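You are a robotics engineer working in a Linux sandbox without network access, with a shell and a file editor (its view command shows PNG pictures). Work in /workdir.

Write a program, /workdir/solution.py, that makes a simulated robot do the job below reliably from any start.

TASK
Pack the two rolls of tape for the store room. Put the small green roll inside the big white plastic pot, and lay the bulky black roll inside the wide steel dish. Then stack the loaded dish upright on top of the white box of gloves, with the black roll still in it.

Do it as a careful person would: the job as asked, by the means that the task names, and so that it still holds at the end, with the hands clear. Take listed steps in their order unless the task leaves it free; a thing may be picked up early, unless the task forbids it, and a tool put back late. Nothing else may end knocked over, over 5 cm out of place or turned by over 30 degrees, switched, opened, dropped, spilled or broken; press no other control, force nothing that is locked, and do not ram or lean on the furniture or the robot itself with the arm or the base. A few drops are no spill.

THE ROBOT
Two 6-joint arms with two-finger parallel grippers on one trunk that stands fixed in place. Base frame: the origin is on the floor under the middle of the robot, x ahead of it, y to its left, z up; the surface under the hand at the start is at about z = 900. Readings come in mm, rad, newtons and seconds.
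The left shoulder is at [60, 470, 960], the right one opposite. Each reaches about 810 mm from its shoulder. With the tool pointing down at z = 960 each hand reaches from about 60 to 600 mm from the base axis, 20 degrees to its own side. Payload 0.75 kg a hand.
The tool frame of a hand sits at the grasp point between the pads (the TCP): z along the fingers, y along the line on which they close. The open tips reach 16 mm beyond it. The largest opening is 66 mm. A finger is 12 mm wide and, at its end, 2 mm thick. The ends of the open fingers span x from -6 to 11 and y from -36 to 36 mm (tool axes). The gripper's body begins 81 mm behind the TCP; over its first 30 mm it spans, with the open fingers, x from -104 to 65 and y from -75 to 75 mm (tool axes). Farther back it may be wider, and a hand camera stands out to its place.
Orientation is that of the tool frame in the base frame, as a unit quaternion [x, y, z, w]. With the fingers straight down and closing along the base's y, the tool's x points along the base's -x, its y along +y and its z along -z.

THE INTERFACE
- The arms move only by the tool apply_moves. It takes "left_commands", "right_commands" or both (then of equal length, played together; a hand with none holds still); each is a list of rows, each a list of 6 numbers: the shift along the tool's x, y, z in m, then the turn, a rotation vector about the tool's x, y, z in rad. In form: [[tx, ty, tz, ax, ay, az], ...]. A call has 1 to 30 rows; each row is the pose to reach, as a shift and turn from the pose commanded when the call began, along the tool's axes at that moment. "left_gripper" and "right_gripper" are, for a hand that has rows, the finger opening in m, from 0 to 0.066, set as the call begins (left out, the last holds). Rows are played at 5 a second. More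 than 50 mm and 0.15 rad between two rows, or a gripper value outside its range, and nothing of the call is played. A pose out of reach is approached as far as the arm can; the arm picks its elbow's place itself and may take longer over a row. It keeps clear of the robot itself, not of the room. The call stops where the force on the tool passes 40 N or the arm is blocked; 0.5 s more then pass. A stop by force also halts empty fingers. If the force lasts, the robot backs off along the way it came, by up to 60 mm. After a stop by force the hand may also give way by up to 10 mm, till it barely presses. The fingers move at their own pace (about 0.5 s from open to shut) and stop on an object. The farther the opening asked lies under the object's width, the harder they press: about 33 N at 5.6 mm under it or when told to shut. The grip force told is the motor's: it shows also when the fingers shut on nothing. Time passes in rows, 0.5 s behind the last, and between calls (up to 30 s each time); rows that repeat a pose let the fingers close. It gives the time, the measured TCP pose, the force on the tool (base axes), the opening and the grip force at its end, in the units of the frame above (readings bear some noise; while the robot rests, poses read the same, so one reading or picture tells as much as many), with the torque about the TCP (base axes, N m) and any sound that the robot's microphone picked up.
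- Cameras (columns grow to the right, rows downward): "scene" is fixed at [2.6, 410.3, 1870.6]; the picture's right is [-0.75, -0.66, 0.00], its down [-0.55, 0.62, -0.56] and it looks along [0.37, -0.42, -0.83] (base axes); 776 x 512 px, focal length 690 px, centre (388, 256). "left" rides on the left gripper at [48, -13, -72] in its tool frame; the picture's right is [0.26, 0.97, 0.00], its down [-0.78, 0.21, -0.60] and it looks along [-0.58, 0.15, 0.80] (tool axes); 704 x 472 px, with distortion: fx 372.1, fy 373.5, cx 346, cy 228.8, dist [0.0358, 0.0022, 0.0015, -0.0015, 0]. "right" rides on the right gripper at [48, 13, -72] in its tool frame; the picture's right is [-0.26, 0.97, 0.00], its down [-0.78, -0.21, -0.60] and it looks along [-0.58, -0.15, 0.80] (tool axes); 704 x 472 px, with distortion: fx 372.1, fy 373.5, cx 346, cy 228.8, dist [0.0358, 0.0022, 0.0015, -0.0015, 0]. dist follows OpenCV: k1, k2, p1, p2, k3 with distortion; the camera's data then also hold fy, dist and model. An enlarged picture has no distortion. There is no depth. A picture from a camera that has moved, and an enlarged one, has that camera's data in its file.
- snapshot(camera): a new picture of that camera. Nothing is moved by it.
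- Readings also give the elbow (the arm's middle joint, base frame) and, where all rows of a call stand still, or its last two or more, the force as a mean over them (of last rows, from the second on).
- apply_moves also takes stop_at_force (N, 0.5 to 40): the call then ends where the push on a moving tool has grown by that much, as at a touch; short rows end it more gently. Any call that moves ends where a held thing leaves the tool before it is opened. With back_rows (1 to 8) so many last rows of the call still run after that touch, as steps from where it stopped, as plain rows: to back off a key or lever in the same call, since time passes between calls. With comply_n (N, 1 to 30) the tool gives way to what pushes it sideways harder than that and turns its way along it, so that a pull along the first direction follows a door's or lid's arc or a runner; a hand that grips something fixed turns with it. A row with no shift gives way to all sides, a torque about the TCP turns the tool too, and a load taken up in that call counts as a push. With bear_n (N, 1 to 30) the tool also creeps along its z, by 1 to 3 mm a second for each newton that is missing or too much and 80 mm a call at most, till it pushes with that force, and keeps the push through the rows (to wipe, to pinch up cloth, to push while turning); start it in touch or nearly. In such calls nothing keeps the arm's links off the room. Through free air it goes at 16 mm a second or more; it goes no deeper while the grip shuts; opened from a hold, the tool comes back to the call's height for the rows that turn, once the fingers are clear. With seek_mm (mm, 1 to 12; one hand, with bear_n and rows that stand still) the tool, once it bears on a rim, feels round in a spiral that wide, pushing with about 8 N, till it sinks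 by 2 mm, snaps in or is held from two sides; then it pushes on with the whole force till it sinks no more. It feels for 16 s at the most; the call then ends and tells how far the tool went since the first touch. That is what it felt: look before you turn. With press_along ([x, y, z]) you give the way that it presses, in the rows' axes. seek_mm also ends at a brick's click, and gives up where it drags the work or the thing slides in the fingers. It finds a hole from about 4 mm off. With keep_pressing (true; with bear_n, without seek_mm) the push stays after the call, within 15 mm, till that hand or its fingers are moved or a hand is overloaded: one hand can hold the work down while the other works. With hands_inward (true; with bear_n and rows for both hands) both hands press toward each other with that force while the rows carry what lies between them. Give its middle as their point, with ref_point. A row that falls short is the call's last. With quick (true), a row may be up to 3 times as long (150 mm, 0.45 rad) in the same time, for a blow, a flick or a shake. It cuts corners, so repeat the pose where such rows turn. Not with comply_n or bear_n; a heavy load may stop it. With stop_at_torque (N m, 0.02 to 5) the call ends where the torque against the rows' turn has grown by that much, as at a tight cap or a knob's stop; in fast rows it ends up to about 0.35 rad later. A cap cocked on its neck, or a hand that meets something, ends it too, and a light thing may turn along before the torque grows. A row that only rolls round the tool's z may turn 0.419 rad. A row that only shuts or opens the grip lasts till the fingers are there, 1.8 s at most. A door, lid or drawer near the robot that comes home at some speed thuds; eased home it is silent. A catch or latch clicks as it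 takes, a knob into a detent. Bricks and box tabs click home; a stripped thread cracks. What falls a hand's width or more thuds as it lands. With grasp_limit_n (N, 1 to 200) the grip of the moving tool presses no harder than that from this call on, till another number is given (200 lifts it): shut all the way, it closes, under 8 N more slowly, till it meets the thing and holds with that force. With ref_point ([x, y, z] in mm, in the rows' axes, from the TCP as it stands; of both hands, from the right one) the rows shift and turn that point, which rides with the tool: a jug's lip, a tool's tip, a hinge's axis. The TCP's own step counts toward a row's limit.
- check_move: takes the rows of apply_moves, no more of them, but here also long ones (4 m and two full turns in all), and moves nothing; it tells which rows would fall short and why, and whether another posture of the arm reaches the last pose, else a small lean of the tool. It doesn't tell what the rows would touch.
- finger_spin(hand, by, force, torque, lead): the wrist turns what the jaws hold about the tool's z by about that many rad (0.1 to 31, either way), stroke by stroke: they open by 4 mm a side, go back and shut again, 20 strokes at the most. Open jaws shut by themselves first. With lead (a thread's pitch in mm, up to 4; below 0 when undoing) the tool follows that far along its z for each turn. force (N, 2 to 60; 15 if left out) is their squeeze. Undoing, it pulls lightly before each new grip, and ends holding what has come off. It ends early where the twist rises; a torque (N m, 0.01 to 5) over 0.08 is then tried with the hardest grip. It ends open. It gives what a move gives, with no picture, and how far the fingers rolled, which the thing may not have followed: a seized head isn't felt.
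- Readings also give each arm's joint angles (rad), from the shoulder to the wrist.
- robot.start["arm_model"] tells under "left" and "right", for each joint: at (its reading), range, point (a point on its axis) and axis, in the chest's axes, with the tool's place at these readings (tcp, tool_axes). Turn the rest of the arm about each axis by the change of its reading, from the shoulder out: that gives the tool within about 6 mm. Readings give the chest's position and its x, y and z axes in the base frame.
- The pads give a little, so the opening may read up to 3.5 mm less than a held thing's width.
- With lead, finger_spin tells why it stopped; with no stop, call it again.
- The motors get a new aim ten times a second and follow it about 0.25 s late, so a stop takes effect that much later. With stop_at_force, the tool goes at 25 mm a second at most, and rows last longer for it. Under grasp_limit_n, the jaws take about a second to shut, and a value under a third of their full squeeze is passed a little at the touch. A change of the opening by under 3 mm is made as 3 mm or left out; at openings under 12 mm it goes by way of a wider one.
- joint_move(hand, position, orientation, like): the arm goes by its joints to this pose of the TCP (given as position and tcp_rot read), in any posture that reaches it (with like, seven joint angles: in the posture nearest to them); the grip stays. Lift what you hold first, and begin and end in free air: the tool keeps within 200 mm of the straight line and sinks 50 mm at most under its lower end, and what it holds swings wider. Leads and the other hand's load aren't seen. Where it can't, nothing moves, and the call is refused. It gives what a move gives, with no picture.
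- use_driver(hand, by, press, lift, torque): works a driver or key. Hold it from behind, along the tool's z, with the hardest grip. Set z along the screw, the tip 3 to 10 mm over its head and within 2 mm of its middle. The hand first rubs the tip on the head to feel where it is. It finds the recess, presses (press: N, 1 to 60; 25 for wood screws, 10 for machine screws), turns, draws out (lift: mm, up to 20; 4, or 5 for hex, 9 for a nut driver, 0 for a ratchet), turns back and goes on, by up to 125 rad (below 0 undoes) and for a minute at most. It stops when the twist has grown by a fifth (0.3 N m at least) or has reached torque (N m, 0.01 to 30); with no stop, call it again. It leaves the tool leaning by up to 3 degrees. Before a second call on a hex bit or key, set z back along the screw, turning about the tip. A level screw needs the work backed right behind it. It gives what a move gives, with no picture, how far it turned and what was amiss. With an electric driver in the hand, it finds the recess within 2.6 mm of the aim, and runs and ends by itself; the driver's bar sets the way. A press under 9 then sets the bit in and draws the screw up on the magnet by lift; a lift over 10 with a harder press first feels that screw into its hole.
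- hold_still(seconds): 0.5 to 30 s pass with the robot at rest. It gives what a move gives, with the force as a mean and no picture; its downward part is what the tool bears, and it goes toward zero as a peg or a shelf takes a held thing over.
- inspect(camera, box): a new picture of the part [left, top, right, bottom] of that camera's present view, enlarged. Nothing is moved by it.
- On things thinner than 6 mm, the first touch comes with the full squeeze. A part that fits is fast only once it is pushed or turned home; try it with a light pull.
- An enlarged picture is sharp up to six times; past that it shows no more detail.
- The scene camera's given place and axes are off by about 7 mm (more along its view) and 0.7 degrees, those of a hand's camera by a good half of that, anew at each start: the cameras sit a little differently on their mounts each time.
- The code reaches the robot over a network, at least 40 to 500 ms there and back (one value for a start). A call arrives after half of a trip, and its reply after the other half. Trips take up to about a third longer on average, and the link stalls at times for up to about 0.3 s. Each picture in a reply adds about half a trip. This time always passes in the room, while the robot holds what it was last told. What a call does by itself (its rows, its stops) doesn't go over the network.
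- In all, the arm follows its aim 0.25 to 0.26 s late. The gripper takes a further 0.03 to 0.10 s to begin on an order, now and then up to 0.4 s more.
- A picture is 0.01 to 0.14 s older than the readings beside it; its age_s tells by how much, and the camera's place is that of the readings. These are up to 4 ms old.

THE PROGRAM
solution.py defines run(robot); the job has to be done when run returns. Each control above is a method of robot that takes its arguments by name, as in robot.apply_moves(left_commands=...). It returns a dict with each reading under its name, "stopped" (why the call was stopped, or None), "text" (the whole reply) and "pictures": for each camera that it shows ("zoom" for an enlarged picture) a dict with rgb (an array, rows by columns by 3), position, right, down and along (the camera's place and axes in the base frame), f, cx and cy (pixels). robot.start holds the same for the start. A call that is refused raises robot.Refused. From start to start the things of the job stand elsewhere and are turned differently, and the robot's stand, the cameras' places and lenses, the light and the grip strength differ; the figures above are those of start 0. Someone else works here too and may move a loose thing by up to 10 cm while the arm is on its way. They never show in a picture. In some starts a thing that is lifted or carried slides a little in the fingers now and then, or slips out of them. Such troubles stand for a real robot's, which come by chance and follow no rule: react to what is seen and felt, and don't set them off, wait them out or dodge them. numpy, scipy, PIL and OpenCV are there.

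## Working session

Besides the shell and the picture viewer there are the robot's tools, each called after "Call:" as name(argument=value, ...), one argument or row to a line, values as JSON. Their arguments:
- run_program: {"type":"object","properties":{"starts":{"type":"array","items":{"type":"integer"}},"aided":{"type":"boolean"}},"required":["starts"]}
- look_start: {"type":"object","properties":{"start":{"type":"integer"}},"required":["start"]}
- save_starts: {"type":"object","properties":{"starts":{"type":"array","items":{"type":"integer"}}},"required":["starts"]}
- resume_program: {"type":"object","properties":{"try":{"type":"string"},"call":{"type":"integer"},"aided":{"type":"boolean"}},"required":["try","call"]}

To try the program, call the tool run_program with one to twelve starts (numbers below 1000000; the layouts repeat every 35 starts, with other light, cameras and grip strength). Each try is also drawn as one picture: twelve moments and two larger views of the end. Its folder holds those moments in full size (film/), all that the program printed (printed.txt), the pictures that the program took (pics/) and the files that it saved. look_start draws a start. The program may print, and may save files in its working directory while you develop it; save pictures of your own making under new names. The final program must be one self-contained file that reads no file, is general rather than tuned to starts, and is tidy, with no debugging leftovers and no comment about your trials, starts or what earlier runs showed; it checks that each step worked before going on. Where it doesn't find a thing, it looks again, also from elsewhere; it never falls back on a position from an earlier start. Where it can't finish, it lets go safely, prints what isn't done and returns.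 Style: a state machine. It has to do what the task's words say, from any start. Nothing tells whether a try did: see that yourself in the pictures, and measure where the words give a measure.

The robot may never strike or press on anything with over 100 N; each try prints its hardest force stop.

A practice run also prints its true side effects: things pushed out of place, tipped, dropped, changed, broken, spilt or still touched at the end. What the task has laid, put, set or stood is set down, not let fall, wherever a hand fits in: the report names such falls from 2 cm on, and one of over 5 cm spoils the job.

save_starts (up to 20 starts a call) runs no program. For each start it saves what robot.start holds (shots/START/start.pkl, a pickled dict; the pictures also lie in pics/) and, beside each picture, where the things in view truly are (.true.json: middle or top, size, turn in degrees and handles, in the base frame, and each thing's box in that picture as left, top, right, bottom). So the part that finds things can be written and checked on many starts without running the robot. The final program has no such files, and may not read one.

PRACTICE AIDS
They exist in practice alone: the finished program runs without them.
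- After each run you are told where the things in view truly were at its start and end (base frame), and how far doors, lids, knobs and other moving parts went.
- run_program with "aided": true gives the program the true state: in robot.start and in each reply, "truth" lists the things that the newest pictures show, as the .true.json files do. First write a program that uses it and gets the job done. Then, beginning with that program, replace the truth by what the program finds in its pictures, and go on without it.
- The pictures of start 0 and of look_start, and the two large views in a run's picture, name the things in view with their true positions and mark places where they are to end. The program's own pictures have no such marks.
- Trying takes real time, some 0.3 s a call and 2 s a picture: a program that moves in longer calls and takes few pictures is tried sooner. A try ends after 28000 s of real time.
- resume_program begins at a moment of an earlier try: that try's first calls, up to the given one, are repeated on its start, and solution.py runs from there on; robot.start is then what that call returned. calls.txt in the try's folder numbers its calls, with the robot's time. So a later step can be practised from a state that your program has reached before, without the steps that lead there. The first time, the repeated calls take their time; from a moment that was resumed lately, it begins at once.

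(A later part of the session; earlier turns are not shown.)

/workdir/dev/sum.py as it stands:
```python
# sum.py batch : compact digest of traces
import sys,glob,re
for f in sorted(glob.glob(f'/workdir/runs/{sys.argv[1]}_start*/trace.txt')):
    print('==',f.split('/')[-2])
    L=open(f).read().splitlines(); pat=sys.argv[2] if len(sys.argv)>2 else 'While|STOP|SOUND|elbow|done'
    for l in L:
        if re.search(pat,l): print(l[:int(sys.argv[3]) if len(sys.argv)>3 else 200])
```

Call:
run_program(
  starts=[52,53,51,56,59,63],
  aided=true,
)

```text
start 52: the program ran to its end; ended at 446 s after 266 calls; force stops 0; side effects: none; picture: runs/017_start52/film.png
truly, at the start (base frame, mm): insulating tape middle [609.0, 269.0, 909.0], turned 137.0 degrees; waste water pot middle [444.0, 296.0, 965.0], turned 101.0 degrees; duct tape middle [399.0, -287.0, 924.0], turned -123.0 degrees; parts dish top [357.0, -63.0, 914.0], turned 37.0 degrees; steel parts dish middle [357.0, -63.0, 921.0], turned 37.0 degrees; box of nitrile gloves middle [590.0, 70.0, 933.0], turned -90.0 degrees; coarse filter middle [615.0, -455.0, 950.0], turned -99.0 degrees; absolute filter middle [595.0, -360.0, 950.0], turned -86.0 degrees; beaker middle [600.0, 400.0, 947.0], turned -90.0 degrees; salt pot middle [620.0, 510.0, 930.0], turned -90.0 degrees; weighing dish middle [580.0, 615.0, 912.0], turned -90.0 degrees; clogged filter middle [620.0, -270.0, 950.0], turned -77.0 degrees
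truly, at the end (base frame, mm): insulating tape middle [457.0, 307.0, 913.0], turned 105.0 degrees; waste water pot middle [444.0, 296.0, 965.0], turned 101.0 degrees; duct tape middle [592.0, 76.0, 1004.0], turned 174.0 degrees; parts dish top [592.0, 78.0, 980.0], turned 71.0 degrees; steel parts dish middle [592.0, 78.0, 987.0], turned 71.0 degrees; box of nitrile gloves middle [589.0, 71.0, 933.0], turned -90.0 degrees; beaker middle [600.0, 400.0, 947.0], turned -90.0 degrees; salt pot middle [620.0, 510.0, 930.0], turned -90.0 degrees; weighing dish middle [580.0, 615.0, 912.0], turned -90.0 degrees
truly, parts that move: generator switch turns from -12 (shut) to 12 (open) degrees: -12 at the start, -12 to -12 on the way, -12 at the end; generator head turns from 0 (shut) to 100 (open) degrees: -0 at the start, -0 to -0 on the way, -0 at the end; lab balance tare button slides from 0 (shut) to 2 (open) mm: -0 at the start, -0 to -0 on the way, -0 at the end; top drawer slides from 0 (shut) to 475 (open) mm: 0 at the start, 0 to 0 on the way, 0 at the end; fan speed dial turns from -120 (shut) to 120 (open) degrees: -120 at the start, -120 to -120 on the way, -120 at the end; fan switch turns from -12 (shut) to 12 (open) degrees: -12 at the start, -12 to -12 on the way, -12 at the end; second drawer slides from 0 (shut) to 475 (open) mm: 0 at the start, 0 to 0 on the way, 0 at the end
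While laying the black roll inside the dish: the dish is not seen under the hand.
While stacking the loaded dish on the box of gloves: the left arm was stopped: stopped in row 6 (left hand): the held thing left the tool; the commanded pose is now the measured one.
All done.

start 53: the program ran to its end; ended at 265 s after 194 calls; force stops 0; side effects: none; picture: runs/017_start53/film.png
truly, at the start (base frame, mm): insulating tape middle [575.0, 187.0, 909.0], turned 6.0 degrees; waste water pot middle [416.0, 174.0, 965.0], turned -117.0 degrees; duct tape middle [437.0, -277.0, 924.0], turned -151.0 degrees; parts dish top [337.0, -93.0, 914.0], turned -176.0 degrees; steel parts dish middle [337.0, -93.0, 921.0], turned -176.0 degrees; box of nitrile gloves middle [590.0, 20.0, 933.0], turned -90.0 degrees; absolute filter middle [595.0, -410.0, 950.0], turned -86.0 degrees; coarse filter middle [615.0, -505.0, 950.0], turned -99.0 degrees; weighing dish middle [580.0, 565.0, 912.0], turned -90.0 degrees; beaker middle [600.0, 350.0, 947.0], turned -90.0 degrees; salt pot middle [620.0, 460.0, 930.0], turned -90.0 degrees; clogged filter middle [620.0, -320.0, 950.0], turned -77.0 degrees; spare jar middle [480.0, 800.0, 939.0], turned -90.0 degrees
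truly, at the end (base frame, mm): waste water pot middle [358.0, 193.0, 965.0], turned -115.0 degrees; duct tape middle [582.0, 36.0, 1004.0], turned -106.0 degrees; steel parts dish middle [581.0, 38.0, 987.0], turned -157.0 degrees; box of nitrile gloves middle [587.0, 23.0, 933.0], turned -90.0 degrees; weighing dish middle [580.0, 565.0, 912.0], turned -90.0 degrees; beaker middle [600.0, 350.0, 947.0], turned -90.0 degrees; salt pot middle [620.0, 460.0, 930.0], turned -90.0 degrees; spare jar middle [480.0, 800.0, 939.0], turned -90.0 degrees
truly, parts that move: generator switch turns from -12 (shut) to 12 (open) degrees: -12 at the start, -12 to -12 on the way, -12 at the end; cleaner spray trigger turns from 0 (shut) to 20 (open) degrees: -0 at the start, -0 to -0 on the way, -0 at the end; generator head turns from 0 (shut) to 100 (open) degrees: -0 at the start, -0 to -0 on the way, -0 at the end; top drawer slides from 0 (shut) to 475 (open) mm: 0 at the start, 0 to 0 on the way, 0 at the end; fan speed dial turns from -120 (shut) to 120 (open) degrees: -120 at the start, -120 to -120 on the way, -120 at the end; fan switch turns from -12 (shut) to 12 (open) degrees: -12 at the start, -12 to -12 on the way, -12 at the end; second drawer slides from 0 (shut) to 475 (open) mm: 0 at the start, 0 to 0 on the way, 0 at the end
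All done.

start 51: the program ran to its end; ended at 1281 s after 453 calls; force stops 0; side effects: duct tape is still touched; picture: runs/017_start51/film.png
truly, at the start (base frame, mm): insulating tape middle [464.0, 148.0, 909.0], turned -167.0 degrees; waste water pot middle [334.0, 199.0, 965.0], turned 114.0 degrees; duct tape middle [352.0, -282.0, 924.0], turned -91.0 degrees; parts dish top [361.0, -22.0, 914.0], turned -134.0 degrees; steel parts dish middle [361.0, -22.0, 921.0], turned -134.0 degrees; box of nitrile gloves middle [590.0, 20.0, 933.0], turned -90.0 degrees; absolute filter middle [595.0, -410.0, 950.0], turned -86.0 degrees; coarse filter middle [615.0, -505.0, 950.0], turned -99.0 degrees; weighing dish middle [580.0, 565.0, 912.0], turned -90.0 degrees; beaker middle [600.0, 350.0, 947.0], turned -90.0 degrees; salt pot middle [620.0, 460.0, 930.0], turned -90.0 degrees; clogged filter middle [620.0, -320.0, 950.0], turned -77.0 degrees; spare jar middle [480.0, 800.0, 939.0], turned -90.0 degrees; memory card middle [580.0, -230.0, 902.0], turned -78.0 degrees
truly, at the end (base frame, mm): insulating tape middle [323.0, 193.0, 913.0], turned -161.0 degrees; waste water pot middle [336.0, 199.0, 965.0], turned 115.0 degrees; duct tape middle [157.0, 82.0, 857.0], turned -176.0 degrees; parts dish top [571.0, 36.0, 980.0], turned -150.0 degrees; steel parts dish middle [571.0, 36.0, 987.0], turned -150.0 degrees; box of nitrile gloves middle [590.0, 20.0, 933.0], turned -90.0 degrees; absolute filter middle [595.0, -410.0, 950.0], turned -86.0 degrees; coarse filter middle [615.0, -505.0, 950.0], turned -99.0 degrees; weighing dish middle [580.0, 565.0, 912.0], turned -90.0 degrees; beaker middle [600.0, 350.0, 947.0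], turned -90.0 degrees; salt pot middle [620.0, 460.0, 930.0], turned -90.0 degrees; clogged filter middle [620.0, -320.0, 950.0], turned -77.0 degrees; memory card middle [580.0, -230.0, 902.0], turned -78.0 degrees
truly, parts that move: generator switch turns from -12 (shut) to 12 (open) degrees: -12 at the start, -12 to -12 on the way, -12 at the end; generator head turns from 0 (shut) to 100 (open) degrees: -0 at the start, -0 to -0 on the way, -0 at the end; cleaner spray trigger turns from 0 (shut) to 20 (open) degrees: -0 at the start, -0 to -0 on the way, -0 at the end; top drawer slides from 0 (shut) to 475 (open) mm: 0 at the start, 0 to 0 on the way, 0 at the end; fan speed dial turns from -120 (shut) to 120 (open) degrees: -120 at the start, -120 to -120 on the way, -120 at the end; fan switch turns from -12 (shut) to 12 (open) degrees: -12 at the start, -12 to -12 on the way, -12 at the end; second drawer slides from 0 (shut) to 475 (open) mm: 0 at the start, 0 to 0 on the way, 0 at the end; lab balance tare button slides from 0 (shut) to 2 (open) mm: -0 at the start, -0 to -0 on the way, -0 at the end
While laying the black roll inside the dish: the dish is not seen under the hand.
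While stacking the loaded dish on the box of gloves: the left hand does not see the dish where it was.
While laying the black roll inside the dish: a thing is nowhere to be seen.
While laying the black roll inside the dish: a thing is nowhere to be seen.
While laying the black roll inside the dish: a thing is nowhere to be seen.
While laying the black roll inside the dish: a thing is nowhere to be seen.
While laying the black roll inside the dish: a thing is nowhere to be seen.
While laying the black roll inside the dish: a thing is nowhere to be seen.
While laying the black roll inside the dish: a thing is nowhere to be seen.
Not done: laying the black roll inside the dish; stacking the loaded dish on the box of gloves.

start 56: the program ran to its end; ended at 232 s after 170 calls; force stops 0; side effects: none; picture: runs/017_start56/film.png
truly, at the start (base frame, mm): insulating tape middle [483.0, 333.0, 909.0], turned 10.0 degrees; waste water pot middle [522.0, 218.0, 965.0], turned -175.0 degrees; duct tape middle [320.0, -296.0, 924.0], turned -105.0 degrees; parts dish top [391.0, -94.0, 914.0], turned 167.0 degrees; steel parts dish middle [391.0, -94.0, 921.0], turned 167.0 degrees; box of nitrile gloves middle [590.0, 20.0, 933.0], turned -90.0 degrees; absolute filter middle [595.0, -410.0, 950.0], turned -86.0 degrees; coarse filter middle [615.0, -505.0, 950.0], turned -99.0 degrees; weighing dish middle [580.0, 565.0, 912.0], turned -90.0 degrees; beaker middle [600.0, 350.0, 947.0], turned -90.0 degrees; salt pot middle [620.0, 460.0, 930.0], turned -90.0 degrees; clogged filter middle [620.0, -320.0, 950.0], turned -77.0 degrees; spare jar middle [480.0, 800.0, 939.0], turned -90.0 degrees; memory card middle [580.0, -230.0, 902.0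], turned -78.0 degrees
truly, at the end (base frame, mm): insulating tape middle [533.0, 224.0, 913.0], turned 74.0 degrees; waste water pot middle [518.0, 219.0, 965.0], turned -175.0 degrees; duct tape middle [579.0, 31.0, 1004.0], turned 178.0 degrees; parts dish top [576.0, 30.0, 980.0], turned -169.0 degrees; steel parts dish middle [576.0, 30.0, 987.0], turned -169.0 degrees; box of nitrile gloves middle [590.0, 20.0, 933.0], turned -90.0 degrees; absolute filter middle [595.0, -410.0, 950.0], turned -86.0 degrees; coarse filter middle [615.0, -505.0, 950.0], turned -99.0 degrees; weighing dish middle [580.0, 565.0, 912.0], turned -90.0 degrees; beaker middle [600.0, 350.0, 947.0], turned -90.0 degrees; salt pot middle [620.0, 460.0, 930.0], turned -90.0 degrees; clogged filter middle [620.0, -320.0, 950.0], turned -77.0 degrees
truly, parts that move: cleaner spray trigger turns from 0 (shut) to 20 (open) degrees: -0 at the start, -0 to -0 on the way, -0 at the end; generator switch turns from -12 (shut) to 12 (open) degrees: -12 at the start, -12 to -12 on the way, -12 at the end; lab balance tare button slides from 0 (shut) to 2 (open) mm: -0 at the start, -0 to -0 on the way, -0 at the end; generator head turns from 0 (shut) to 100 (open) degrees: -0 at the start, -0 to -0 on the way, -0 at the end; top drawer slides from 0 (shut) to 475 (open) mm: 0 at the start, 0 to 0 on the way, 0 at the end; fan switch turns from -12 (shut) to 12 (open) degrees: -12 at the start, -12 to -12 on the way, -12 at the end; fan speed dial turns from -120 (shut) to 120 (open) degrees: -120 at the start, -120 to -120 on the way, -120 at the end; second drawer slides from 0 (shut) to 475 (open) mm: 0 at the start, 0 to 0 on the way, 0 at the end
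All done.

start 59: the program ran to its end; ended at 258 s after 175 calls; force stops 0; side effects: none; picture: runs/017_start59/film.png
truly, at the start (base frame, mm): insulating tape middle [564.0, 261.0, 909.0], turned 6.0 degrees; waste water pot middle [396.0, 244.0, 965.0], turned -143.0 degrees; duct tape middle [321.0, -255.0, 924.0], turned -8.0 degrees; parts dish top [411.0, -82.0, 914.0], turned 106.0 degrees; steel parts dish middle [411.0, -82.0, 921.0], turned 106.0 degrees; box of nitrile gloves middle [590.0, 20.0, 933.0], turned -90.0 degrees; absolute filter middle [595.0, -410.0, 950.0], turned -86.0 degrees; coarse filter middle [615.0, -505.0, 950.0], turned -99.0 degrees; weighing dish middle [580.0, 565.0, 912.0], turned -90.0 degrees; beaker middle [600.0, 350.0, 947.0], turned -90.0 degrees; salt pot middle [620.0, 460.0, 930.0], turned -90.0 degrees; spare jar middle [480.0, 800.0, 939.0], turned -90.0 degrees; memory card middle [580.0, -230.0, 902.0], turned -78.0 degrees
truly, at the end (base frame, mm): waste water pot middle [370.0, 183.0, 965.0], turned -143.0 degrees; duct tape middle [581.0, 35.0, 1004.0], turned -67.0 degrees; steel parts dish middle [579.0, 33.0, 987.0], turned 119.0 degrees; box of nitrile gloves middle [587.0, 22.0, 933.0], turned -90.0 degrees; weighing dish middle [580.0, 565.0, 912.0], turned -90.0 degrees; beaker middle [600.0, 350.0, 947.0], turned -90.0 degrees; salt pot middle [620.0, 460.0, 930.0], turned -90.0 degrees; spare jar middle [480.0, 800.0, 939.0], turned -90.0 degrees
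truly, parts that move: generator switch turns from -12 (shut) to 12 (open) degrees: -12 at the start, -12 to -12 on the way, -12 at the end; generator head turns from 0 (shut) to 100 (open) degrees: -0 at the start, -0 to -0 on the way, -0 at the end; cleaner spray trigger turns from 0 (shut) to 20 (open) degrees: -0 at the start, -0 to -0 on the way, -0 at the end; top drawer slides from 0 (shut) to 475 (open) mm: 0 at the start, 0 to 0 on the way, 0 at the end; fan switch turns from -12 (shut) to 12 (open) degrees: -12 at the start, -12 to -12 on the way, -12 at the end; fan speed dial turns from -120 (shut) to 120 (open) degrees: -120 at the start, -120 to -120 on the way, -120 at the end; second drawer slides from 0 (shut) to 475 (open) mm: 0 at the start, 0 to 0 on the way, 0 at the end
All done.

start 63: the program ran to its end; ended at 405 s after 256 calls; force stops 0; side effects: none; picture: runs/017_start63/film.png
truly, at the start (base frame, mm): insulating tape middle [597.0, 234.0, 909.0], turned 52.0 degrees; waste water pot middle [345.0, 147.0, 965.0], turned 38.0 degrees; duct tape middle [426.0, -303.0, 924.0], turned 52.0 degrees; parts dish top [399.0, -70.0, 914.0], turned 59.0 degrees; steel parts dish middle [399.0, -70.0, 921.0], turned 59.0 degrees; box of nitrile gloves middle [590.0, 20.0, 933.0], turned -90.0 degrees; absolute filter middle [595.0, -410.0, 950.0], turned -86.0 degrees; coarse filter middle [615.0, -505.0, 950.0], turned -99.0 degrees; weighing dish middle [580.0, 565.0, 912.0], turned -90.0 degrees; beaker middle [600.0, 350.0, 947.0], turned -90.0 degrees; salt pot middle [620.0, 460.0, 930.0], turned -90.0 degrees; clogged filter middle [620.0, -320.0, 950.0], turned -77.0 degrees; spare jar middle [480.0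, 800.0, 939.0], turned -90.0 degrees
truly, at the end (base frame, mm): waste water pot middle [345.0, 147.0, 965.0], turned 38.0 degrees; duct tape middle [581.0, 30.0, 1004.0], turned -41.0 degrees; steel parts dish middle [579.0, 27.0, 987.0], turned 40.0 degrees; box of nitrile gloves middle [590.0, 20.0, 933.0], turned -90.0 degrees; weighing dish middle [580.0, 565.0, 912.0], turned -90.0 degrees; beaker middle [600.0, 350.0, 947.0], turned -90.0 degrees; salt pot middle [620.0, 460.0, 930.0], turned -90.0 degrees; spare jar middle [480.0, 800.0, 939.0], turned -90.0 degrees
truly, parts that move: generator switch turns from -12 (shut) to 12 (open) degrees: -12 at the start, -12 to -12 on the way, -12 at the end; cleaner spray trigger turns from 0 (shut) to 20 (open) degrees: -0 at the start, -0 to -0 on the way, -0 at the end; generator head turns from 0 (shut) to 100 (open) degrees: -0 at the start, -0 to -0 on the way, -0 at the end; lab balance tare button slides from 0 (shut) to 2 (open) mm: -0 at the start, -0 to -0 on the way, -0 at the end; fan switch turns from -12 (shut) to 12 (open) degrees: -12 at the start, -12 to -12 on the way, -12 at the end; top drawer slides from 0 (shut) to 475 (open) mm: 0 at the start, 0 to 0 on the way, 0 at the end; fan speed dial turns from -120 (shut) to 120 (open) degrees: -120 at the start, -120 to -120 on the way, -120 at the end; second drawer slides from 0 (shut) to 475 (open) mm: 0 at the start, 0 to 0 on the way, 0 at the end
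While laying the black roll inside the dish: the dish is out of reach.
While laying the black roll inside the dish: the black roll is no longer under the hand.
All done.
```

```bash
cd /workdir; sed -n '26,100p' runs/017_start51/trace.txt | cut -c1-330
```

```text
   hold gap 13.3 [ 340.3  205.3 1091.1]  TRUE [317.0, 194.0] z1064.0 t12  TRUE [334.0, 199.0] z900.0 t0
[45] t70 SET_DOWN green roll left Stance(azimuth=30, side=1, pitch=0)
   feel False 1071:-0.5/9 1061:-3.8/7 1051:-2.9/6 1041:-0.6/7 1019:2.2/6 999:7.7/7 983:4.9/6 973:-1.5/7 967:0.6/6 963:-1.4/7 959:-1.0/5 xy [ 0.1 -0.2]
   hold gap 13.3 [348.2 200.  957.9]  TRUE [324.0, 189.0] z930.0 t12  TRUE [334.0, 199.0] z900.0 t0
   gap 21.1 grip 0 [348.3 199.7 956.7]
[59] t91 CHECK green roll left 
[61] t92 SURVEY green roll left 
[63] t95 PREVIEW black roll right 
   [66] hand dish [362.4 -16.2 902.9] tilt1.3 q0.85 s0.97 near [363.4 -16.5 900. ]  TRUE [361.0, -22.0] z900.0 t0
   shift [  8.8 -12.7   0. ]
[67] t104 PICK black roll right 
   [70] hand black roll [ 350.1 -281.5  900.5] tilt0.4 q0.96 s1.00 near [ 351.4 -277.2  900. ]  TRUE [352.0, -282.0] z900.0 t0
   [73] hand black roll [ 351.9 -282.   900.1] tilt0.4 q0.89 s0.80 near [ 351.  -280.7  900.2]  TRUE [352.0, -282.0] z900.0 t0
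   [78] last black roll [ 352.2 -280.9  899.8] tilt0.1 q0.99 s0.74 d [ 0.1  0.3 -0.2]
   feel False 966:4.3/6 957:0.6/7 938:-0.4/5 931:0.9/7 xy [0.8 0.9]
   gap 20.4 grip 28 [ 400.7 -283.5  931.3]
   hold gap 20.4 [ 396.2 -285.3  950.9]  TRUE [349.0, -285.0] z918.0 t2  TRUE [361.0, -22.0] z900.0 t0
[85] t136 CARRY black roll right Stance(azimuth=0, side=1, pitch=12)
   glance [0. 0. 0.]
   hold gap 20.4 [ 371.4  -68.1 1022.1]  TRUE [363.0, -24.0] z983.0 t3  TRUE [361.0, -22.0] z900.0 t0
[91] t151 AIM black roll right 
   [92] confirm dish [364.5 -17.2 901.1] tilt0.2 q0.33 s0.10 aim [361.2 -20.6 901.5] 28  TRUE [361.0, -22.0] z900.0 t0
   [94] zoom dish [365.5 -20.2 900. ] tilt0.0 q0.69 s0.30
   [94] search dish none
While laying the black roll inside the dish: the dish is not seen under the hand.
[94] t151 RECOVER black roll right 
[95] t155 PUT_BACK black roll right 
   hold gap 20.4 [ 402.1 -282.6  969. ]  TRUE [355.0, -282.0] z936.0 t2  TRUE [361.0, -22.0] z900.0 t0
   feel True 961:0.7/-1 957:2.2/-1 953:5.1/2 949:4.3/-2 945:1.9/3 941:0.6/3 937:-0.7/3 933:0.1/6 929:2.4/10 929:2.3/18 xy [ 1.  -0.4]
   gap 28.2 grip 0 [ 400.8 -284.7  931.6]
[111] t185 SURVEY black roll right 
   scene black roll [ 350.9 -278.2  900. ] tilt0.0 q0.95 s1.00  TRUE [352.0, -283.0] z900.0 t0
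[115] t191 PREVIEW black roll right 
   [118] hand dish [362.6 -18.3 902.4] tilt0.2 q0.81 s0.92 near [361.2 -20.6 901.5]  TRUE [361.0, -22.0] z900.0 t0
   shift [ 10.9 -10.5   0. ]
[119] t201 PICK black roll right 
   [122] hand black roll [ 351.8 -280.1  899.8] tilt0.5 q0.96 s1.00 near [ 353.1 -276.1  900. ]  TRUE [352.0, -283.0] z900.0 t0
   [125] hand black roll [ 351.5 -282.7  900.2] tilt0.3 q0.89 s0.80 near [ 350.9 -281.7  900.3]  TRUE [352.0, -283.0] z900.0 t0
   [130] last black roll [ 351.6 -282.1  899.7] tilt0.2 q0.97 s0.75 d [ 0.   0.  -0.4]
   feel False 966:3.9/6 957:1.0/6 938:-0.7/6 931:-0.6/7 xy [0.6 0.5]
   gap 20.7 grip 28 [ 399.7 -284.4  930.3]
   hold gap 20.4 [ 395.1 -286.6  951.1]  TRUE [348.0, -286.0] z920.0 t2  TRUE [361.0, -22.0] z900.0 t0
[137] t232 CARRY black roll right Stance(azimuth=0, side=1, pitch=12)
   glance [0. 0. 0.]
   hold gap 20.4 [ 374.3  -66.  1023.6]  TRUE [365.0, -22.0] z985.0 t4  TRUE [361.0, -22.0] z900.0 t0
[143] t247 AIM black roll right 
   [144] confirm dish [366.1 -32.4 902.9] tilt0.1 q0.50 s0.18 aim [363.4 -18.5 902.4] 28  TRUE [361.0, -22.0] z900.0 t0
   [146] zoom dish [367.7 -18.2 900. ] tilt0.0 q0.70 s0.31
   hold gap 20.4 [ 372.5  -61.5 1005.3]  TRUE [363.0, -18.0] z971.0 t2  TRUE [361.0, -22.0] z900.0 t0
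[150] t253 SET_DOWN black roll right Stance(azimuth=285, side=1, pitch=12)
   feel True 998:3.8/3 988:1.4/2 979:1.1/2 973:5.4/-5 967:8.0/-2 962:1.8/4 958:-1.1/-2 955:0.4/3 952:-4.5/2 949:-1.7/3 946:1.1/-2 943:4.4/-2 940:6.4/10 940:5.6/13 xy [1.1 2.4]
   hold gap 20.4 [373.6 -63.  945.3]  TRUE [365.0, -19.0] z914.0 t1  TRUE [361.0, -22.0] z900.0 t0
   gap 28.6 grip 0 [373.5 -63.  945.4]
[167] t275 CHECK black roll right 
   [170] hand black roll [377.2 -37.4 910.8] tilt4.4 q0.14 s1.00 near [363.4 -18.5 916.4]  TRUE [364.0, -21.0] z914.0 t0
   [172] hand black roll [367.5 -17.5 915.5] tilt1.4 q1.00 s1.00 near [363.4 -18.5 916.4]  TRUE [364.0, -21.0] z914.0 t0
   [172] confirm dish [365.  -19.3 901.3] tilt1.4 q0.89 s0.44 aim [367.8 -17.3 901.5] 8  TRUE [361.0, -22.0] z900.0 t0
[172] t282 SURVEY black roll right 
   scene black roll [365.8 -16.3 914.5] tilt0.0 q0.84 s1.00  TRUE [364.0, -21.0] z914.0 t0
[174] t288 PREVIEW dish left 
   [177] hand box of gloves [591.5  13.  894.6] tilt2.5 q0.92 s0.78 near [588.6  22.7 900. ]  TRUE [590.0, 20.0] z900.0 t0
   [180] hand box of gloves [583.6  13.4 892.7] tilt1.4 q0.93 s0.90 near [582.7  10.9 893.8]  TRUE [590.0, 20.0] z900.0 t0
   [183] hand box of gloves [584.   17.  892.1] tilt0.7 q0.92 s0.86 near [587.   17.3 893.5]  TRUE [590.0, 20.0] z900.0 t0
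   shift [  7.5 -18.2   0. ]
[184] t315 PICK dish left 
   [186] hand black roll [364.1 -23.2 912.7] tilt1.0 q0.98 s1.00 near [362.3 -23.9 914.5]  TRUE [364.0, -21.0] z914.0 t0
   [186] confirm dish [361.3 -25.1 898.8] tilt0.9 q0.84 s0.44 aim [364.1 -23.4 898.7] 8  TRUE [361.0, -22.0] z900.0 t0
   [188] hand black roll [364.  -18.6 911.8] tilt0.3 q0.99 s1.00 near [364.4 -19.6 911.4]  TRUE [364.0, -21.0] z914.0 t0
   [188] confirm dish [361.2 -20.5 897.9] tilt0.4 q0.94 s0.29 aim [364.  -18.5 897.8] 8  TRUE [361.0, -22.0] z900.0 t0
   [191] hand black roll [364.9 -21.5 912. ] tilt0.4 q0.99 s1.00 near [364.2 -19.5 912.2]  TRUE [364.0, -21.0] z914.0 t0
   [191] confirm dish [362.3 -22.7 898.1] tilt0.4 q1.00 s0.61 aim [364.8 -21.5 898. ] 8  TRUE [361.0, -22.0] z900.0 t0
   [196] hand black roll [366.4 -24.9 917.8] tilt1.7 q0.99 s0.34 near [366.1 -20.9 912.3]  TRUE [364.0, -21.0] z914.0 t0
   [196] confirm dish [365.1 -25.8 904.2] tilt1.4 q0.91 s0.36 aim [364.2 -26.5 903.8] 4  TRUE [361.0, -22.0] z900.0 t0
   [202] last black roll [366.9 -24.7 916.9] tilt1.5 q1.00 s0.40 d [ 0.5  0.2 -0.8]
   feel False 960:10.8/7 952:2.6/7 940:-0.5/5 934:2.1/7 xy [-0.1 -0.3]
```

View /workdir/runs/017_start51/film.png

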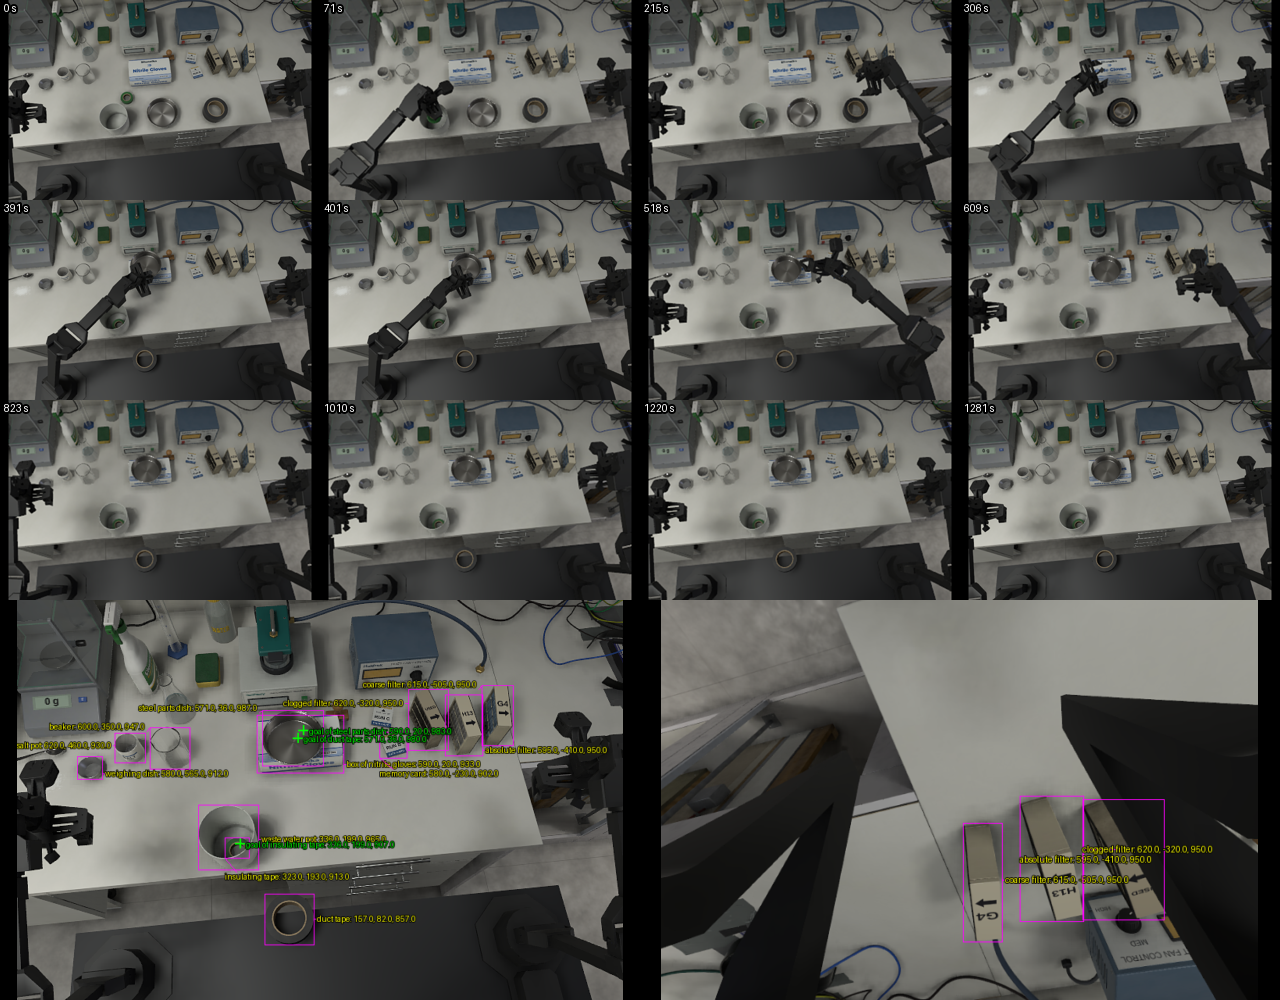

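```bash
cd /workdir; sed -n '100,116p' runs/017_start51/trace.txt | cut -c1-420; echo ....; grep -n "PICK dish" runs/017_start52/trace.txt; sed -n '/PREVIEW dish/,$p' runs/017_start52/trace.txt | cut -c1-300 | head -50
```

```text
   feel False 960:10.8/7 952:2.6/7 940:-0.5/5 934:2.1/7 xy [-0.1 -0.3]
   gap 3.1 grip 28 [302.4 -55.5 931.5]
   hold gap 3.7 [300.9 -50.4 935.5]  TRUE [358.0, -13.0] z901.0 t3  TRUE [590.0, 20.0] z900.0 t0
[210] t362 CARRY dish left Stance(azimuth=210, side=1, pitch=36)
   glance [ 0. 50. 30.]
   hold gap 3.1 [ 514.3   59.9 1071.5]  TRUE [582.0, 76.0] z1037.0 t6  TRUE [590.0, 20.0] z900.0 t0
[217] t382 AIM dish left 
   [218] confirm box of gloves [588.2   9.7 892. ] tilt0.3 q0.30 s0.19 aim [585.1  15.  894. ] 28  TRUE [590.0, 20.0] z900.0 t0
   hold gap 3.1 [ 506.5   23.7 1048.9]  TRUE [574.0, 42.0] z1013.0 t9  TRUE [590.0, 20.0] z900.0 t0
[222] t387 SET_DOWN dish left Stance(azimuth=195, side=1, pitch=36)
   feel True 1024:1.0/-9(1002,t6) 1017:0.3/-8(992,t5) 1011:5.6/5(991,t5) 1011:-1.3/5(984,t4) 1006:-2.6/-6(976,t3) 1002:1.0/0(975,t4) 999:2.3/1(974,t4) 996:0.3/5(969,t4) 993:0.0/4(969,t5) 990:2.7/6(969,t6) 990:2.5/7(970,t6) xy [-0.  -1.1]
   hold gap 3.1 [511.4  18.4 992.5]  TRUE [579.0, 36.0] z959.0 t6  TRUE [590.0, 20.0] z900.0 t0
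   gap 15.0 grip 0 [511.7  18.3 993. ]
[247] t406 CHECK dish left 
   [250] hand black roll [562.  -14.4 973.5] tilt1.2 q0.05 s1.00 near [585.1  15.  974. ]  TRUE [157.0, 82.0] z833.0 t0
   [252] hand black roll [554.2 -61.6 960.8] tilt8.6 q0.08 s0.62 near [585.1  15.  974. ]  TRUE [157.0, 82.0] z833.0 t0
   [254] hand black roll [668.   74.5 980.4] tilt2.0 q0.14 s0.29 near [585.1  15.  974. ]  TRUE [157.0, 82.0] z833.0 t0
....
94:[169] t302 PICK dish left 
116:[207] t364 PICK dish left 
[165] t293 PREVIEW dish left 
   [168] hand box of gloves [587.6  61.8 906.5] tilt1.9 q0.94 s0.85 near [595.2  69.  900. ]  TRUE [590.0, 70.0] z900.0 t0
   shift [-22.2  -9.6   0. ]
[169] t302 PICK dish left 
   [171] hand black roll [347.9 -76.2 921.2] tilt2.2 q0.99 s1.00 near [347.8 -72.  914.8]  TRUE [359.0, -65.0] z914.0 t0
   [171] confirm dish [344.7 -74.3 907.2] tilt1.9 q0.84 s0.54 aim [347.4 -76.4 907.2] 8  TRUE [357.0, -63.0] z900.0 t0
   [174] hand black roll [353.2 -73.  920.3] tilt0.3 q1.00 s0.74 near [353.9 -72.6 919.4]  TRUE [359.0, -65.0] z914.0 t0
   [174] confirm dish [350.3 -71.2 907.3] tilt0.3 q0.79 s0.44 aim [350.5 -70.8 906.3] 4  TRUE [357.0, -63.0] z900.0 t0
   [180] last black roll [352.9 -73.1 920.8] tilt0.1 q0.81 s0.57 d [-0.2  0.2  0.1]
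   feel False 966:2.8/4 958:2.5/7 946:0.9/6 940:-2.4/5 xy [-0.8  1.8]
   gap 2.9 grip 23 [363.1  -2.4 937.3]
   hold gap 2.9 [362.5  -0.4 946.7]  TRUE [355.0, -59.0] z907.0 t2  TRUE [590.0, 70.0] z900.0 t0
[191] t334 CARRY dish left Stance(azimuth=75, side=-1, pitch=24)
   glance [-25.   0.  30.]
   STOP stopped in row 6 (left hand): the held thing left the tool; the commanded pose is now the measured one
While stacking the loaded dish on the box of gloves: the left arm was stopped: stopped in row 6 (left hand): the held thing left the tool; the commanded pose is now the measured one.
[194] t338 RECOVER dish left 
   gap 14.9 grip 0 [ 365.9   -6.  1030.2]
[197] t345 SURVEY dish left 
   [202] zoom black roll [348.5 -72.5 900. ] tilt0.0 q0.70 s1.00
   scene black roll [348.5 -72.5 900. ] tilt0.0 q0.70 s1.00  TRUE [356.0, -66.0] z914.0 t0
   scene dish [343.4 -69.9 900. ] tilt0.0 q0.80 s0.75  TRUE [354.0, -62.0] z900.0 t0
[203] t354 PREVIEW dish left 
   [206] hand box of gloves [590.4  70.5 902.6] tilt1.8 q0.88 s0.80 near [582.3  65.4 903.5]  TRUE [590.0, 70.0] z900.0 t0
   shift [-19.6  -8.5   0. ]
[207] t364 PICK dish left 
   [209] hand black roll [346.1 -77.7 921.7] tilt2.1 q0.98 s1.00 near [346.6 -72.3 914. ]  TRUE [356.0, -66.0] z914.0 t0
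   [209] confirm dish [344.4 -74.9 907.6] tilt1.8 q0.87 s0.54 aim [345.7 -78.1 907.7] 8  TRUE [354.0, -62.0] z900.0 t0
   [212] hand black roll [349.5 -73.5 919.9] tilt0.5 q1.00 s0.74 near [350.6 -72.9 919.4]  TRUE [356.0, -66.0] z914.0 t0
   [212] confirm dish [348.3 -70.8 906.2] tilt0.5 q0.95 s0.45 aim [348.2 -70.2 905.9] 4  TRUE [354.0, -62.0] z900.0 t0
   [218] last black roll [349.3 -73.9 920.3] tilt0.1 q0.85 s0.58 d [-0.3  0.2 -0.3]
   feel False 965:5.7/5 957:3.5/5 946:0.2/6 939:-2.1/5 xy [-1.1  1.2]
   gap 2.9 grip 23 [361.3  -2.6 935.7]
   hold gap 2.9 [360.    1.  945.7]  TRUE [352.0, -58.0] z907.0 t2  TRUE [590.0, 70.0] z900.0 t0
[229] t397 CARRY dish left Stance(azimuth=75, side=-1, pitch=24)
   glance [-25.   0.  30.]
   hold gap 3.4 [ 539.   130.  1098.1]  TRUE [567.0, 71.0] z1056.0 t5  TRUE [590.0, 70.0] z900.0 t0
[234] t406 AIM dish left 
   [235] confirm box of gloves [585.9  64.7 907.2] tilt0.3 q0.71 s0.28 aim [584.9  66.5 903. ] 28  TRUE [590.0, 70.0] z900.0 t0
   hold gap 4.1 [ 563.6  135.4 1041.1]  TRUE [593.0, 76.0] z995.0 t2  TRUE [590.0, 70.0] z900.0 t0
[240] t414 SET_DOWN dish left Stance(azimuth=105, side=-1, pitch=24)
   feel True 1034:2.6/-2(993,t3) 1027:-0.7/-9(981,t5) 1021:-2.6/-12(971,t6) 1016:1.5/-10(970,t6) 1012:4.7/1(970,t6) 1009:2.0/4(968,t3) 1006:0.5/7(968,t3) 1003:3.0/7(968,t3) 1003:2.7/10(968,t3) xy [1.9 1.2]
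   hold gap 2.4 [ 564.3  134.4 1005.6]  TRUE [592.0, 76.0] z962.0 t3  TRUE [590.0, 70.0] z900.0 t0
   gap 14.6 grip 1 [561.2 132.5 999.7]
[261] t435 CHECK dish left 
   [264] hand black roll [590.7  74.8 985.4] tilt1.3 q0.99 s1.00 near [584.9  66.5 983. ]  TRUE [592.0, 76.0] z980.0 t0
   [264] confirm dish [590.5  77.4 971.6] tilt1.4 q0.94 s0.40 aim [590.9  75.1 971.4] 8  TRUE [592.0, 78.0] z966.0 t0
[264] t438 FINISH dish left 
All done.
  left: min elbow 63 maxF 32 F*sin p90 14.3 max 16.7
```

```bash
cd /workdir; sed -n '203,226p' runs/017_start51/calls.txt; ls runs/017_start51/film; ls runs/017_start51/pics | grep png | sed -n '50,75p' | tr '\n' ' '; ls runs/017_start51
```

```text
203 352.1 s apply_moves
204 353.9 s apply_moves
205 355.3 s apply_moves
206 356.5 s apply_moves
207 357.5 s apply_moves
208 359.5 s apply_moves
209 361.8 s apply_moves
210 361.9 s snapshot
211 362.0 s snapshot
212 362.2 s snapshot
213 368.3 s apply_moves
214 373.7 s apply_moves
215 379.1 s apply_moves
216 381.5 s apply_moves
217 381.6 s snapshot
218 381.7 s snapshot
219 381.9 s snapshot
220 385.5 s apply_moves
221 385.6 s snapshot
222 387.4 s apply_moves
223 388.6 s apply_moves
224 388.7 s snapshot
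225 390.0 s apply_moves
226 390.1 s snapshot
00_0s.png
01_71s.png
02_215s.png
03_306s.png
04_391s.png
05_401s.png
06_518s.png
07_609s.png
08_823s.png
09_1010s.png
10_1220s.png
11_1281s.png
164_right.png 169_scene.png 170_right.png 171_scene.png 172_zoom.png 174_scene.png 192_scene.png 197_right.png 199_right.png 202_scene.png 205_left.png 209_left.png 212_left.png 213_scene.png 215_left.png 217_left.png 220_left.png 226_left.png 232_left.png 241_scene.png 242_scene.png 243_left.png 249_scene.png 250_left.png 251_scene.png 253_scene.png calls.txt
film
film.png
pics
printed.txt
solution.py
trace.txt
```

```bash
cd /workdir; sed -n '/PREVIEW black/,/PREVIEW dish/p' runs/017_start63/trace.txt | cut -c1-250 | head -44; echo; python dev/sum.py 017 'confirm (pot|dish|box).* 28 ' 150; cat dev/p1.py
```

```text
[68] t110 PREVIEW black roll right 
   [71] hand dish [395.4 -74.7 897.8] tilt0.6 q0.95 s0.96 near [398.6 -63.4 900. ]  TRUE [399.0, -70.0] z900.0 t0
   [73] zoom dish [740.8 462.  900. ] tilt0.0 q0.56 s0.36
   [74] zoom dish [ 408.2 -302.5  900. ] tilt0.0 q0.50 s0.42
   [75] zoom dish [ 760.  -181.5  900. ] tilt0.0 q0.49 s1.00
   [75] search dish none
   shift [-7.7 24.5  0. ]
[75] t118 PICK black roll right 
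   [78] hand black roll [ 423.6 -306.2  900.2] tilt0.9 q0.96 s1.00 near [ 421.5 -303.6  900. ]  TRUE [426.0, -303.0] z900.0 t0
   [81] hand black roll [ 429.  -304.7  900.3] tilt0.6 q0.97 s0.74 near [ 426.6 -304.6  899.8]  TRUE [426.0, -303.0] z900.0 t0
   [86] last black roll [ 428.1 -304.6  900. ] tilt0.1 q0.99 s0.80 d [-0.3 -0.6 -0. ]
   feel False 968:5.3/6 959:-0.2/7 940:0.3/7 933:-0.8/6 xy [ 0.1 -0.5]
   gap 19.2 grip 29 [ 431.6 -257.   931.4]
   hold gap 19.2 [ 428.7 -258.8  949.5]  TRUE [423.0, -305.0] z916.0 t3  TRUE [399.0, -70.0] z900.0 t0
[93] t151 CARRY black roll right Stance(azimuth=90, side=1, pitch=-12)
   [95] zoom dish [395.9 -72.5 900. ] tilt0.0 q0.53 s0.16
   [96] zoom dish [ 759.1 -190.   900. ] tilt0.0 q0.60 s0.92
   [97] zoom dish [743.9 454.1 900. ] tilt0.0 q0.31 s1.00
   scene dish [ 759.1 -190.   900. ] tilt0.0 q0.60 s0.92  TRUE [399.0, -70.0] z900.0 t0
While laying the black roll inside the dish: the dish is out of reach.
[97] t151 RECOVER black roll right 
[98] t156 PUT_BACK black roll right 
   hold gap 19.2 [ 432.8 -254.9  978.3]  TRUE [428.0, -301.0] z946.0 t1  TRUE [399.0, -70.0] z900.0 t0
   feel True 963:2.0/0 959:4.2/-0 955:6.8/1 951:3.6/4 947:0.9/3 943:0.4/4 939:-0.5/6 935:0.2/4 931:1.4/7 927:4.6/12 927:4.6/16 xy [1.6 1.3]
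   gap 28.1 grip 0 [ 430.6 -256.1  920.9]
[113] t176 SURVEY black roll right 
   scene black roll [ 423.7 -302.4  900. ] tilt0.0 q0.99 s0.58  TRUE [428.0, -302.0] z900.0 t0
   scene dish [395.6 -72.9 900. ] tilt0.0 q0.84 s1.00  TRUE [399.0, -70.0] z900.0 t0
[118] t182 PREVIEW black roll right 
   [121] hand dish [396.5 -69.1 900.8] tilt0.2 q0.97 s0.94 near [395.6 -72.9 900. ]  TRUE [399.0, -70.0] z900.0 t0
   [123] zoom dish [737.2 453.  900. ] tilt0.0 q0.51 s0.30
   [124] zoom dish [ 759.1 -189.1  900. ] tilt0.0 q0.52 s1.00
   [124] search dish none
   shift [-7.2 28.8  0. ]
[124] t193 PICK black roll right 
   [126] hand black roll [ 426.9 -298.   900. ] tilt0.8 q0.96 s1.00 near [ 424.1 -298.1  900. ]  TRUE [428.0, -302.0] z900.0 t0
   [129] hand black roll None near [ 428.3 -300.5  900.4]  TRUE [348.0, -281.0] z900.0 t0
While laying the black roll inside the dish: the black roll is no longer under the hand.
[129] t204 RECOVER black roll right 
   gap 65.9 grip 0 [ 432.7 -252.4  997. ]
[132] t210 SURVEY black roll right 
   [136] search black roll none
[136] t216 PREVIEW black roll right 
   [139] hand dish [397.9 -70.8 900.6] tilt0.7 q0.96 s0.95 near [396.  -68.6 901. ]  TRUE [399.0, -70.0] z900.0 t0

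== 017_start51
   [39] confirm pot [338.5 198.7 898.2] tilt0.0 q0.63 s0.21 aim [336.4 201.4 898.4] 28  TRUE [334.0, 199.0] z900.0 t0
   [92] confirm dish [364.5 -17.2 901.1] tilt0.2 q0.33 s0.10 aim [361.2 -20.6 901.5] 28  TRUE [361.0, -22.0] z900.0 t0
   [144] confirm dish [366.1 -32.4 902.9] tilt0.1 q0.50 s0.18 aim [363.4 -18.5 902.4] 28  TRUE [361.0, -22.0] z900.0 t0
   [218] confirm box of gloves [588.2   9.7 892. ] tilt0.3 q0.30 s0.19 aim [585.1  15.  894. ] 28  TRUE [590.0, 20.0] z900.0 t0
== 017_start52
   [33] confirm pot [444.6 289.9 901.9] tilt0.6 q0.65 s0.44 aim [424.6 283.  904.3] 28  TRUE [444.0, 296.0] z900.0 t0
   [38] confirm pot [443.3 291.5 901.5] tilt0.6 q0.81 s0.38 aim [445.5 291.  904.3] 28  TRUE [444.0, 296.0] z900.0 t0
   [90] confirm dish [357.4 -68.4 900.8] tilt0.4 q0.47 s0.10 aim [357.6 -74.4 901.4] 28  TRUE [357.0, -63.0] z900.0 t0
   [139] confirm dish [358.1 -69.1 900.7] tilt0.4 q0.37 s0.12 aim [359.  -67.1 901.8] 28  TRUE [357.0, -63.0] z900.0 t0
   [235] confirm box of gloves [585.9  64.7 907.2] tilt0.3 q0.71 s0.28 aim [584.9  66.5 903. ] 28  TRUE [590.0, 70.0] z900.0 t0
== 017_start53
   [39] confirm pot [353.6 195.8 900.5] tilt0.0 q0.79 s0.22 aim [351. 198. 900.] 28  TRUE [350.0, 188.0] z900.0 t0
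   [101] confirm dish [339.  -93.9 901.8] tilt0.1 q0.77 s0.20 aim [340.4 -95.1 899.5] 28  TRUE [337.0, -93.0] z900.0 t0
   [163] confirm box of gloves [599.   33.7 896.3] tilt0.8 q0.73 s0.27 aim [591.6  29.3 893.5] 28  TRUE [590.0, 20.0] z900.0 t0
== 017_start56
   [29] confirm pot [524.6 222.7 895.2] tilt0.0 q0.41 s0.42 aim [521.7 223.  899.9] 28  TRUE [522.0, 218.0] z900.0 t0
   [80] confirm dish [394.1 -94.3 895.4] tilt0.1 q0.93 s0.21 aim [389.7 -95.  895.7] 28  TRUE [391.0, -94.0] z900.0 t0
   [131] confirm box of gloves [587.5  23.9 889.8] tilt0.2 q0.81 s0.21 aim [588.4  17.7 890.2] 28  TRUE [590.0, 20.0] z900.0 t0
== 017_start59
   [37] confirm pot [364.4 185.  899.7] tilt0.1 q0.77 s0.25 aim [367.  188.3 900. ] 28  TRUE [370.0, 183.0] z900.0 t0
   [92] confirm dish [409.6 -80.1 901. ] tilt0.8 q0.94 s0.22 aim [411.4 -76.3 902.8] 28  TRUE [411.0, -82.0] z900.0 t0
   [150] confirm box of gloves [603.9  -0.5 900.4] tilt0.4 q0.27 s0.33 aim [592.8  33.7 897.2] 28  TRUE [590.0, 20.0] z900.0 t0
== 017_start63
   [44] confirm pot [340.8 147.3 899.3] tilt0.1 q0.97 s0.20 aim [345.1 149.2 899.8] 28  TRUE [345.0, 147.0] z900.0 t0
   [165] confirm dish [396.6 -73.1 899. ] tilt0.8 q0.80 s0.20 aim [396.3 -68.9 901.3] 28  TRUE [399.0, -70.0] z900.0 t0
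   [225] confirm box of gloves [594.3   7.2 900.3] tilt0.4 q0.29 s0.27 aim [589.3  19.8 896.7] 28  TRUE [590.0, 20.0] z900.0 t0
import pickle,json,sys,glob,time
exec(''.join(open(f).read() for f in sorted(glob.glob('/workdir/src/[a-e]_*.py'))))
np.set_printoptions(suppress=True,precision=0,linewidth=200)
NAMES={GREEN:'insulating tape',POT:'waste water pot',BLACK:'duct tape',DISH:'steel parts dish',BOX:'box of nitrile gloves'}
def alltruth(s):
    T={}
    for f in glob.glob(f'/workdir/shots/{s}/pics/*.true.json'):
        for t in json.load(open(f))['things']: T[t['name']]=t
    return T
def cols(T):
    C=[]
    for n,t in T.items():
        if n in NAMES.values() or 'foot_top_z' not in t: continue
        sx,sy=t['size'][:2];r=min(sx,sy)/2;R=yaw(t['yaw'])
        for a in np.linspace(-1,1,5):
            p=R.apply([a*(sx/2-r),a*(sy/2-r),0])+t['centre']; C.append([p[0],p[1],r,t['foot_top_z'][1]])
    return np.array(C)
class Rb: pass
def setup(s):
    rb=Rb();rb.start=pickle.load(open(f'/workdir/shots/{s}/start.pkl','rb'));link=Link(rb);arms=[Arm(link,n) for n in('left','right')]
    b=Bench(link,arms);T=alltruth(s)
    if 'insulating tape' not in T: return None
    b.places={k:Place(np.array([*T[v]['centre'][:2],900.]),UP,T[v]['yaw'] if k is BOX else 0) for k,v in NAMES.items()}
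    true=dict(b.places)
    f=locate(b.scene,BOX,true[BOX],44,3,.5);b.shift=(true[BOX].foot-f.foot)*[1,1,0];b.scene.origin+=b.shift
    b.map_clutter()
    return link,arms,b,cols(T)
if __name__=='__main__':
  for s in [int(a) for a in sys.argv[1:]]:
    r=setup(s)
    if r is None: print(s,'no green');continue
    link,arms,b,C=r;out=[];t=time.process_time()
    for e in (GreenIntoPot(),BlackIntoDish(),DishOntoBox()):
        opts=[(*Planner(b,a).picking(e),a) for a in arms];c,st,a=min(opts,key=lambda o:o[0]);pl=Planner(b,a)
        place=b.places[e.thing];low=e.grip.pose(place,st);hov=e.grip.pose(place,st,e.grip.depth+30)
        load=low.to_tool(place.to_base(e.thing.hull));c2,st2=pl.placing(e,st,load);tg=b.places[e.target]
        goal=e.pose(a,tg,st2,e.hover);fin=e.pose(a,tg,st2,0)
        K=b.columns(without=(BLACK,DISH) if e.thing is DISH else (e.thing,))
        pts=np.vstack([low.to_base(hand_points(e.grip.entry_gap)),hov.to_base(hand_points(66))])
        vp=pl.viewpoints(e.thing,low.rotation)[0];vt=pl.viewpoints(e.target,fin.rotation)[0]
        start=low.moved(UP*30);keep=dict(link.readings)
        link.readings={**keep,a.name+'_position':start.position,a.name+'_tcp_rot':start.rotation.as_quat()}
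        b.forget(e.thing); 
        if e.thing is DISH: b.forget(BLACK)
        try:
            w=pl.route(e,goal,load);ps=[p for u,v in zip([start]+w,w) for p in a.line(u,v,15,7,e.may_lean)];P=np.vstack([hand_points(10),load])
            rt='route z%d k%d c%d s%d'%(max(p.position[2] for p in ps),min(room(p.to_base(P),b.columns()).min() for p in ps),min(room(p.to_base(P),C).min() for p in ps),min(a.slack(p) for p in ps))
        except Trouble as x: rt='NOROUTE'
        link.readings=keep
        if e.thing is BLACK: b.places[BLACK]=tg.moved(UP*14)
        out.append('%s %3d p%3d/%3d k%2d c%3d s%3d/%3d vs%d %s'%(a.name[0],c,st.pitch,st2.pitch,min(room(pts,K).min(),99),room(pts,C).min(),min(a.slack(low),a.slack(hov)),min(a.slack(goal),a.slack(fin)),min(a.slack(vp),a.slack(vt)),rt))
    print('%2d'%s,' | '.join(out),'%.0fs'%(time.process_time()-t),flush=True)
```

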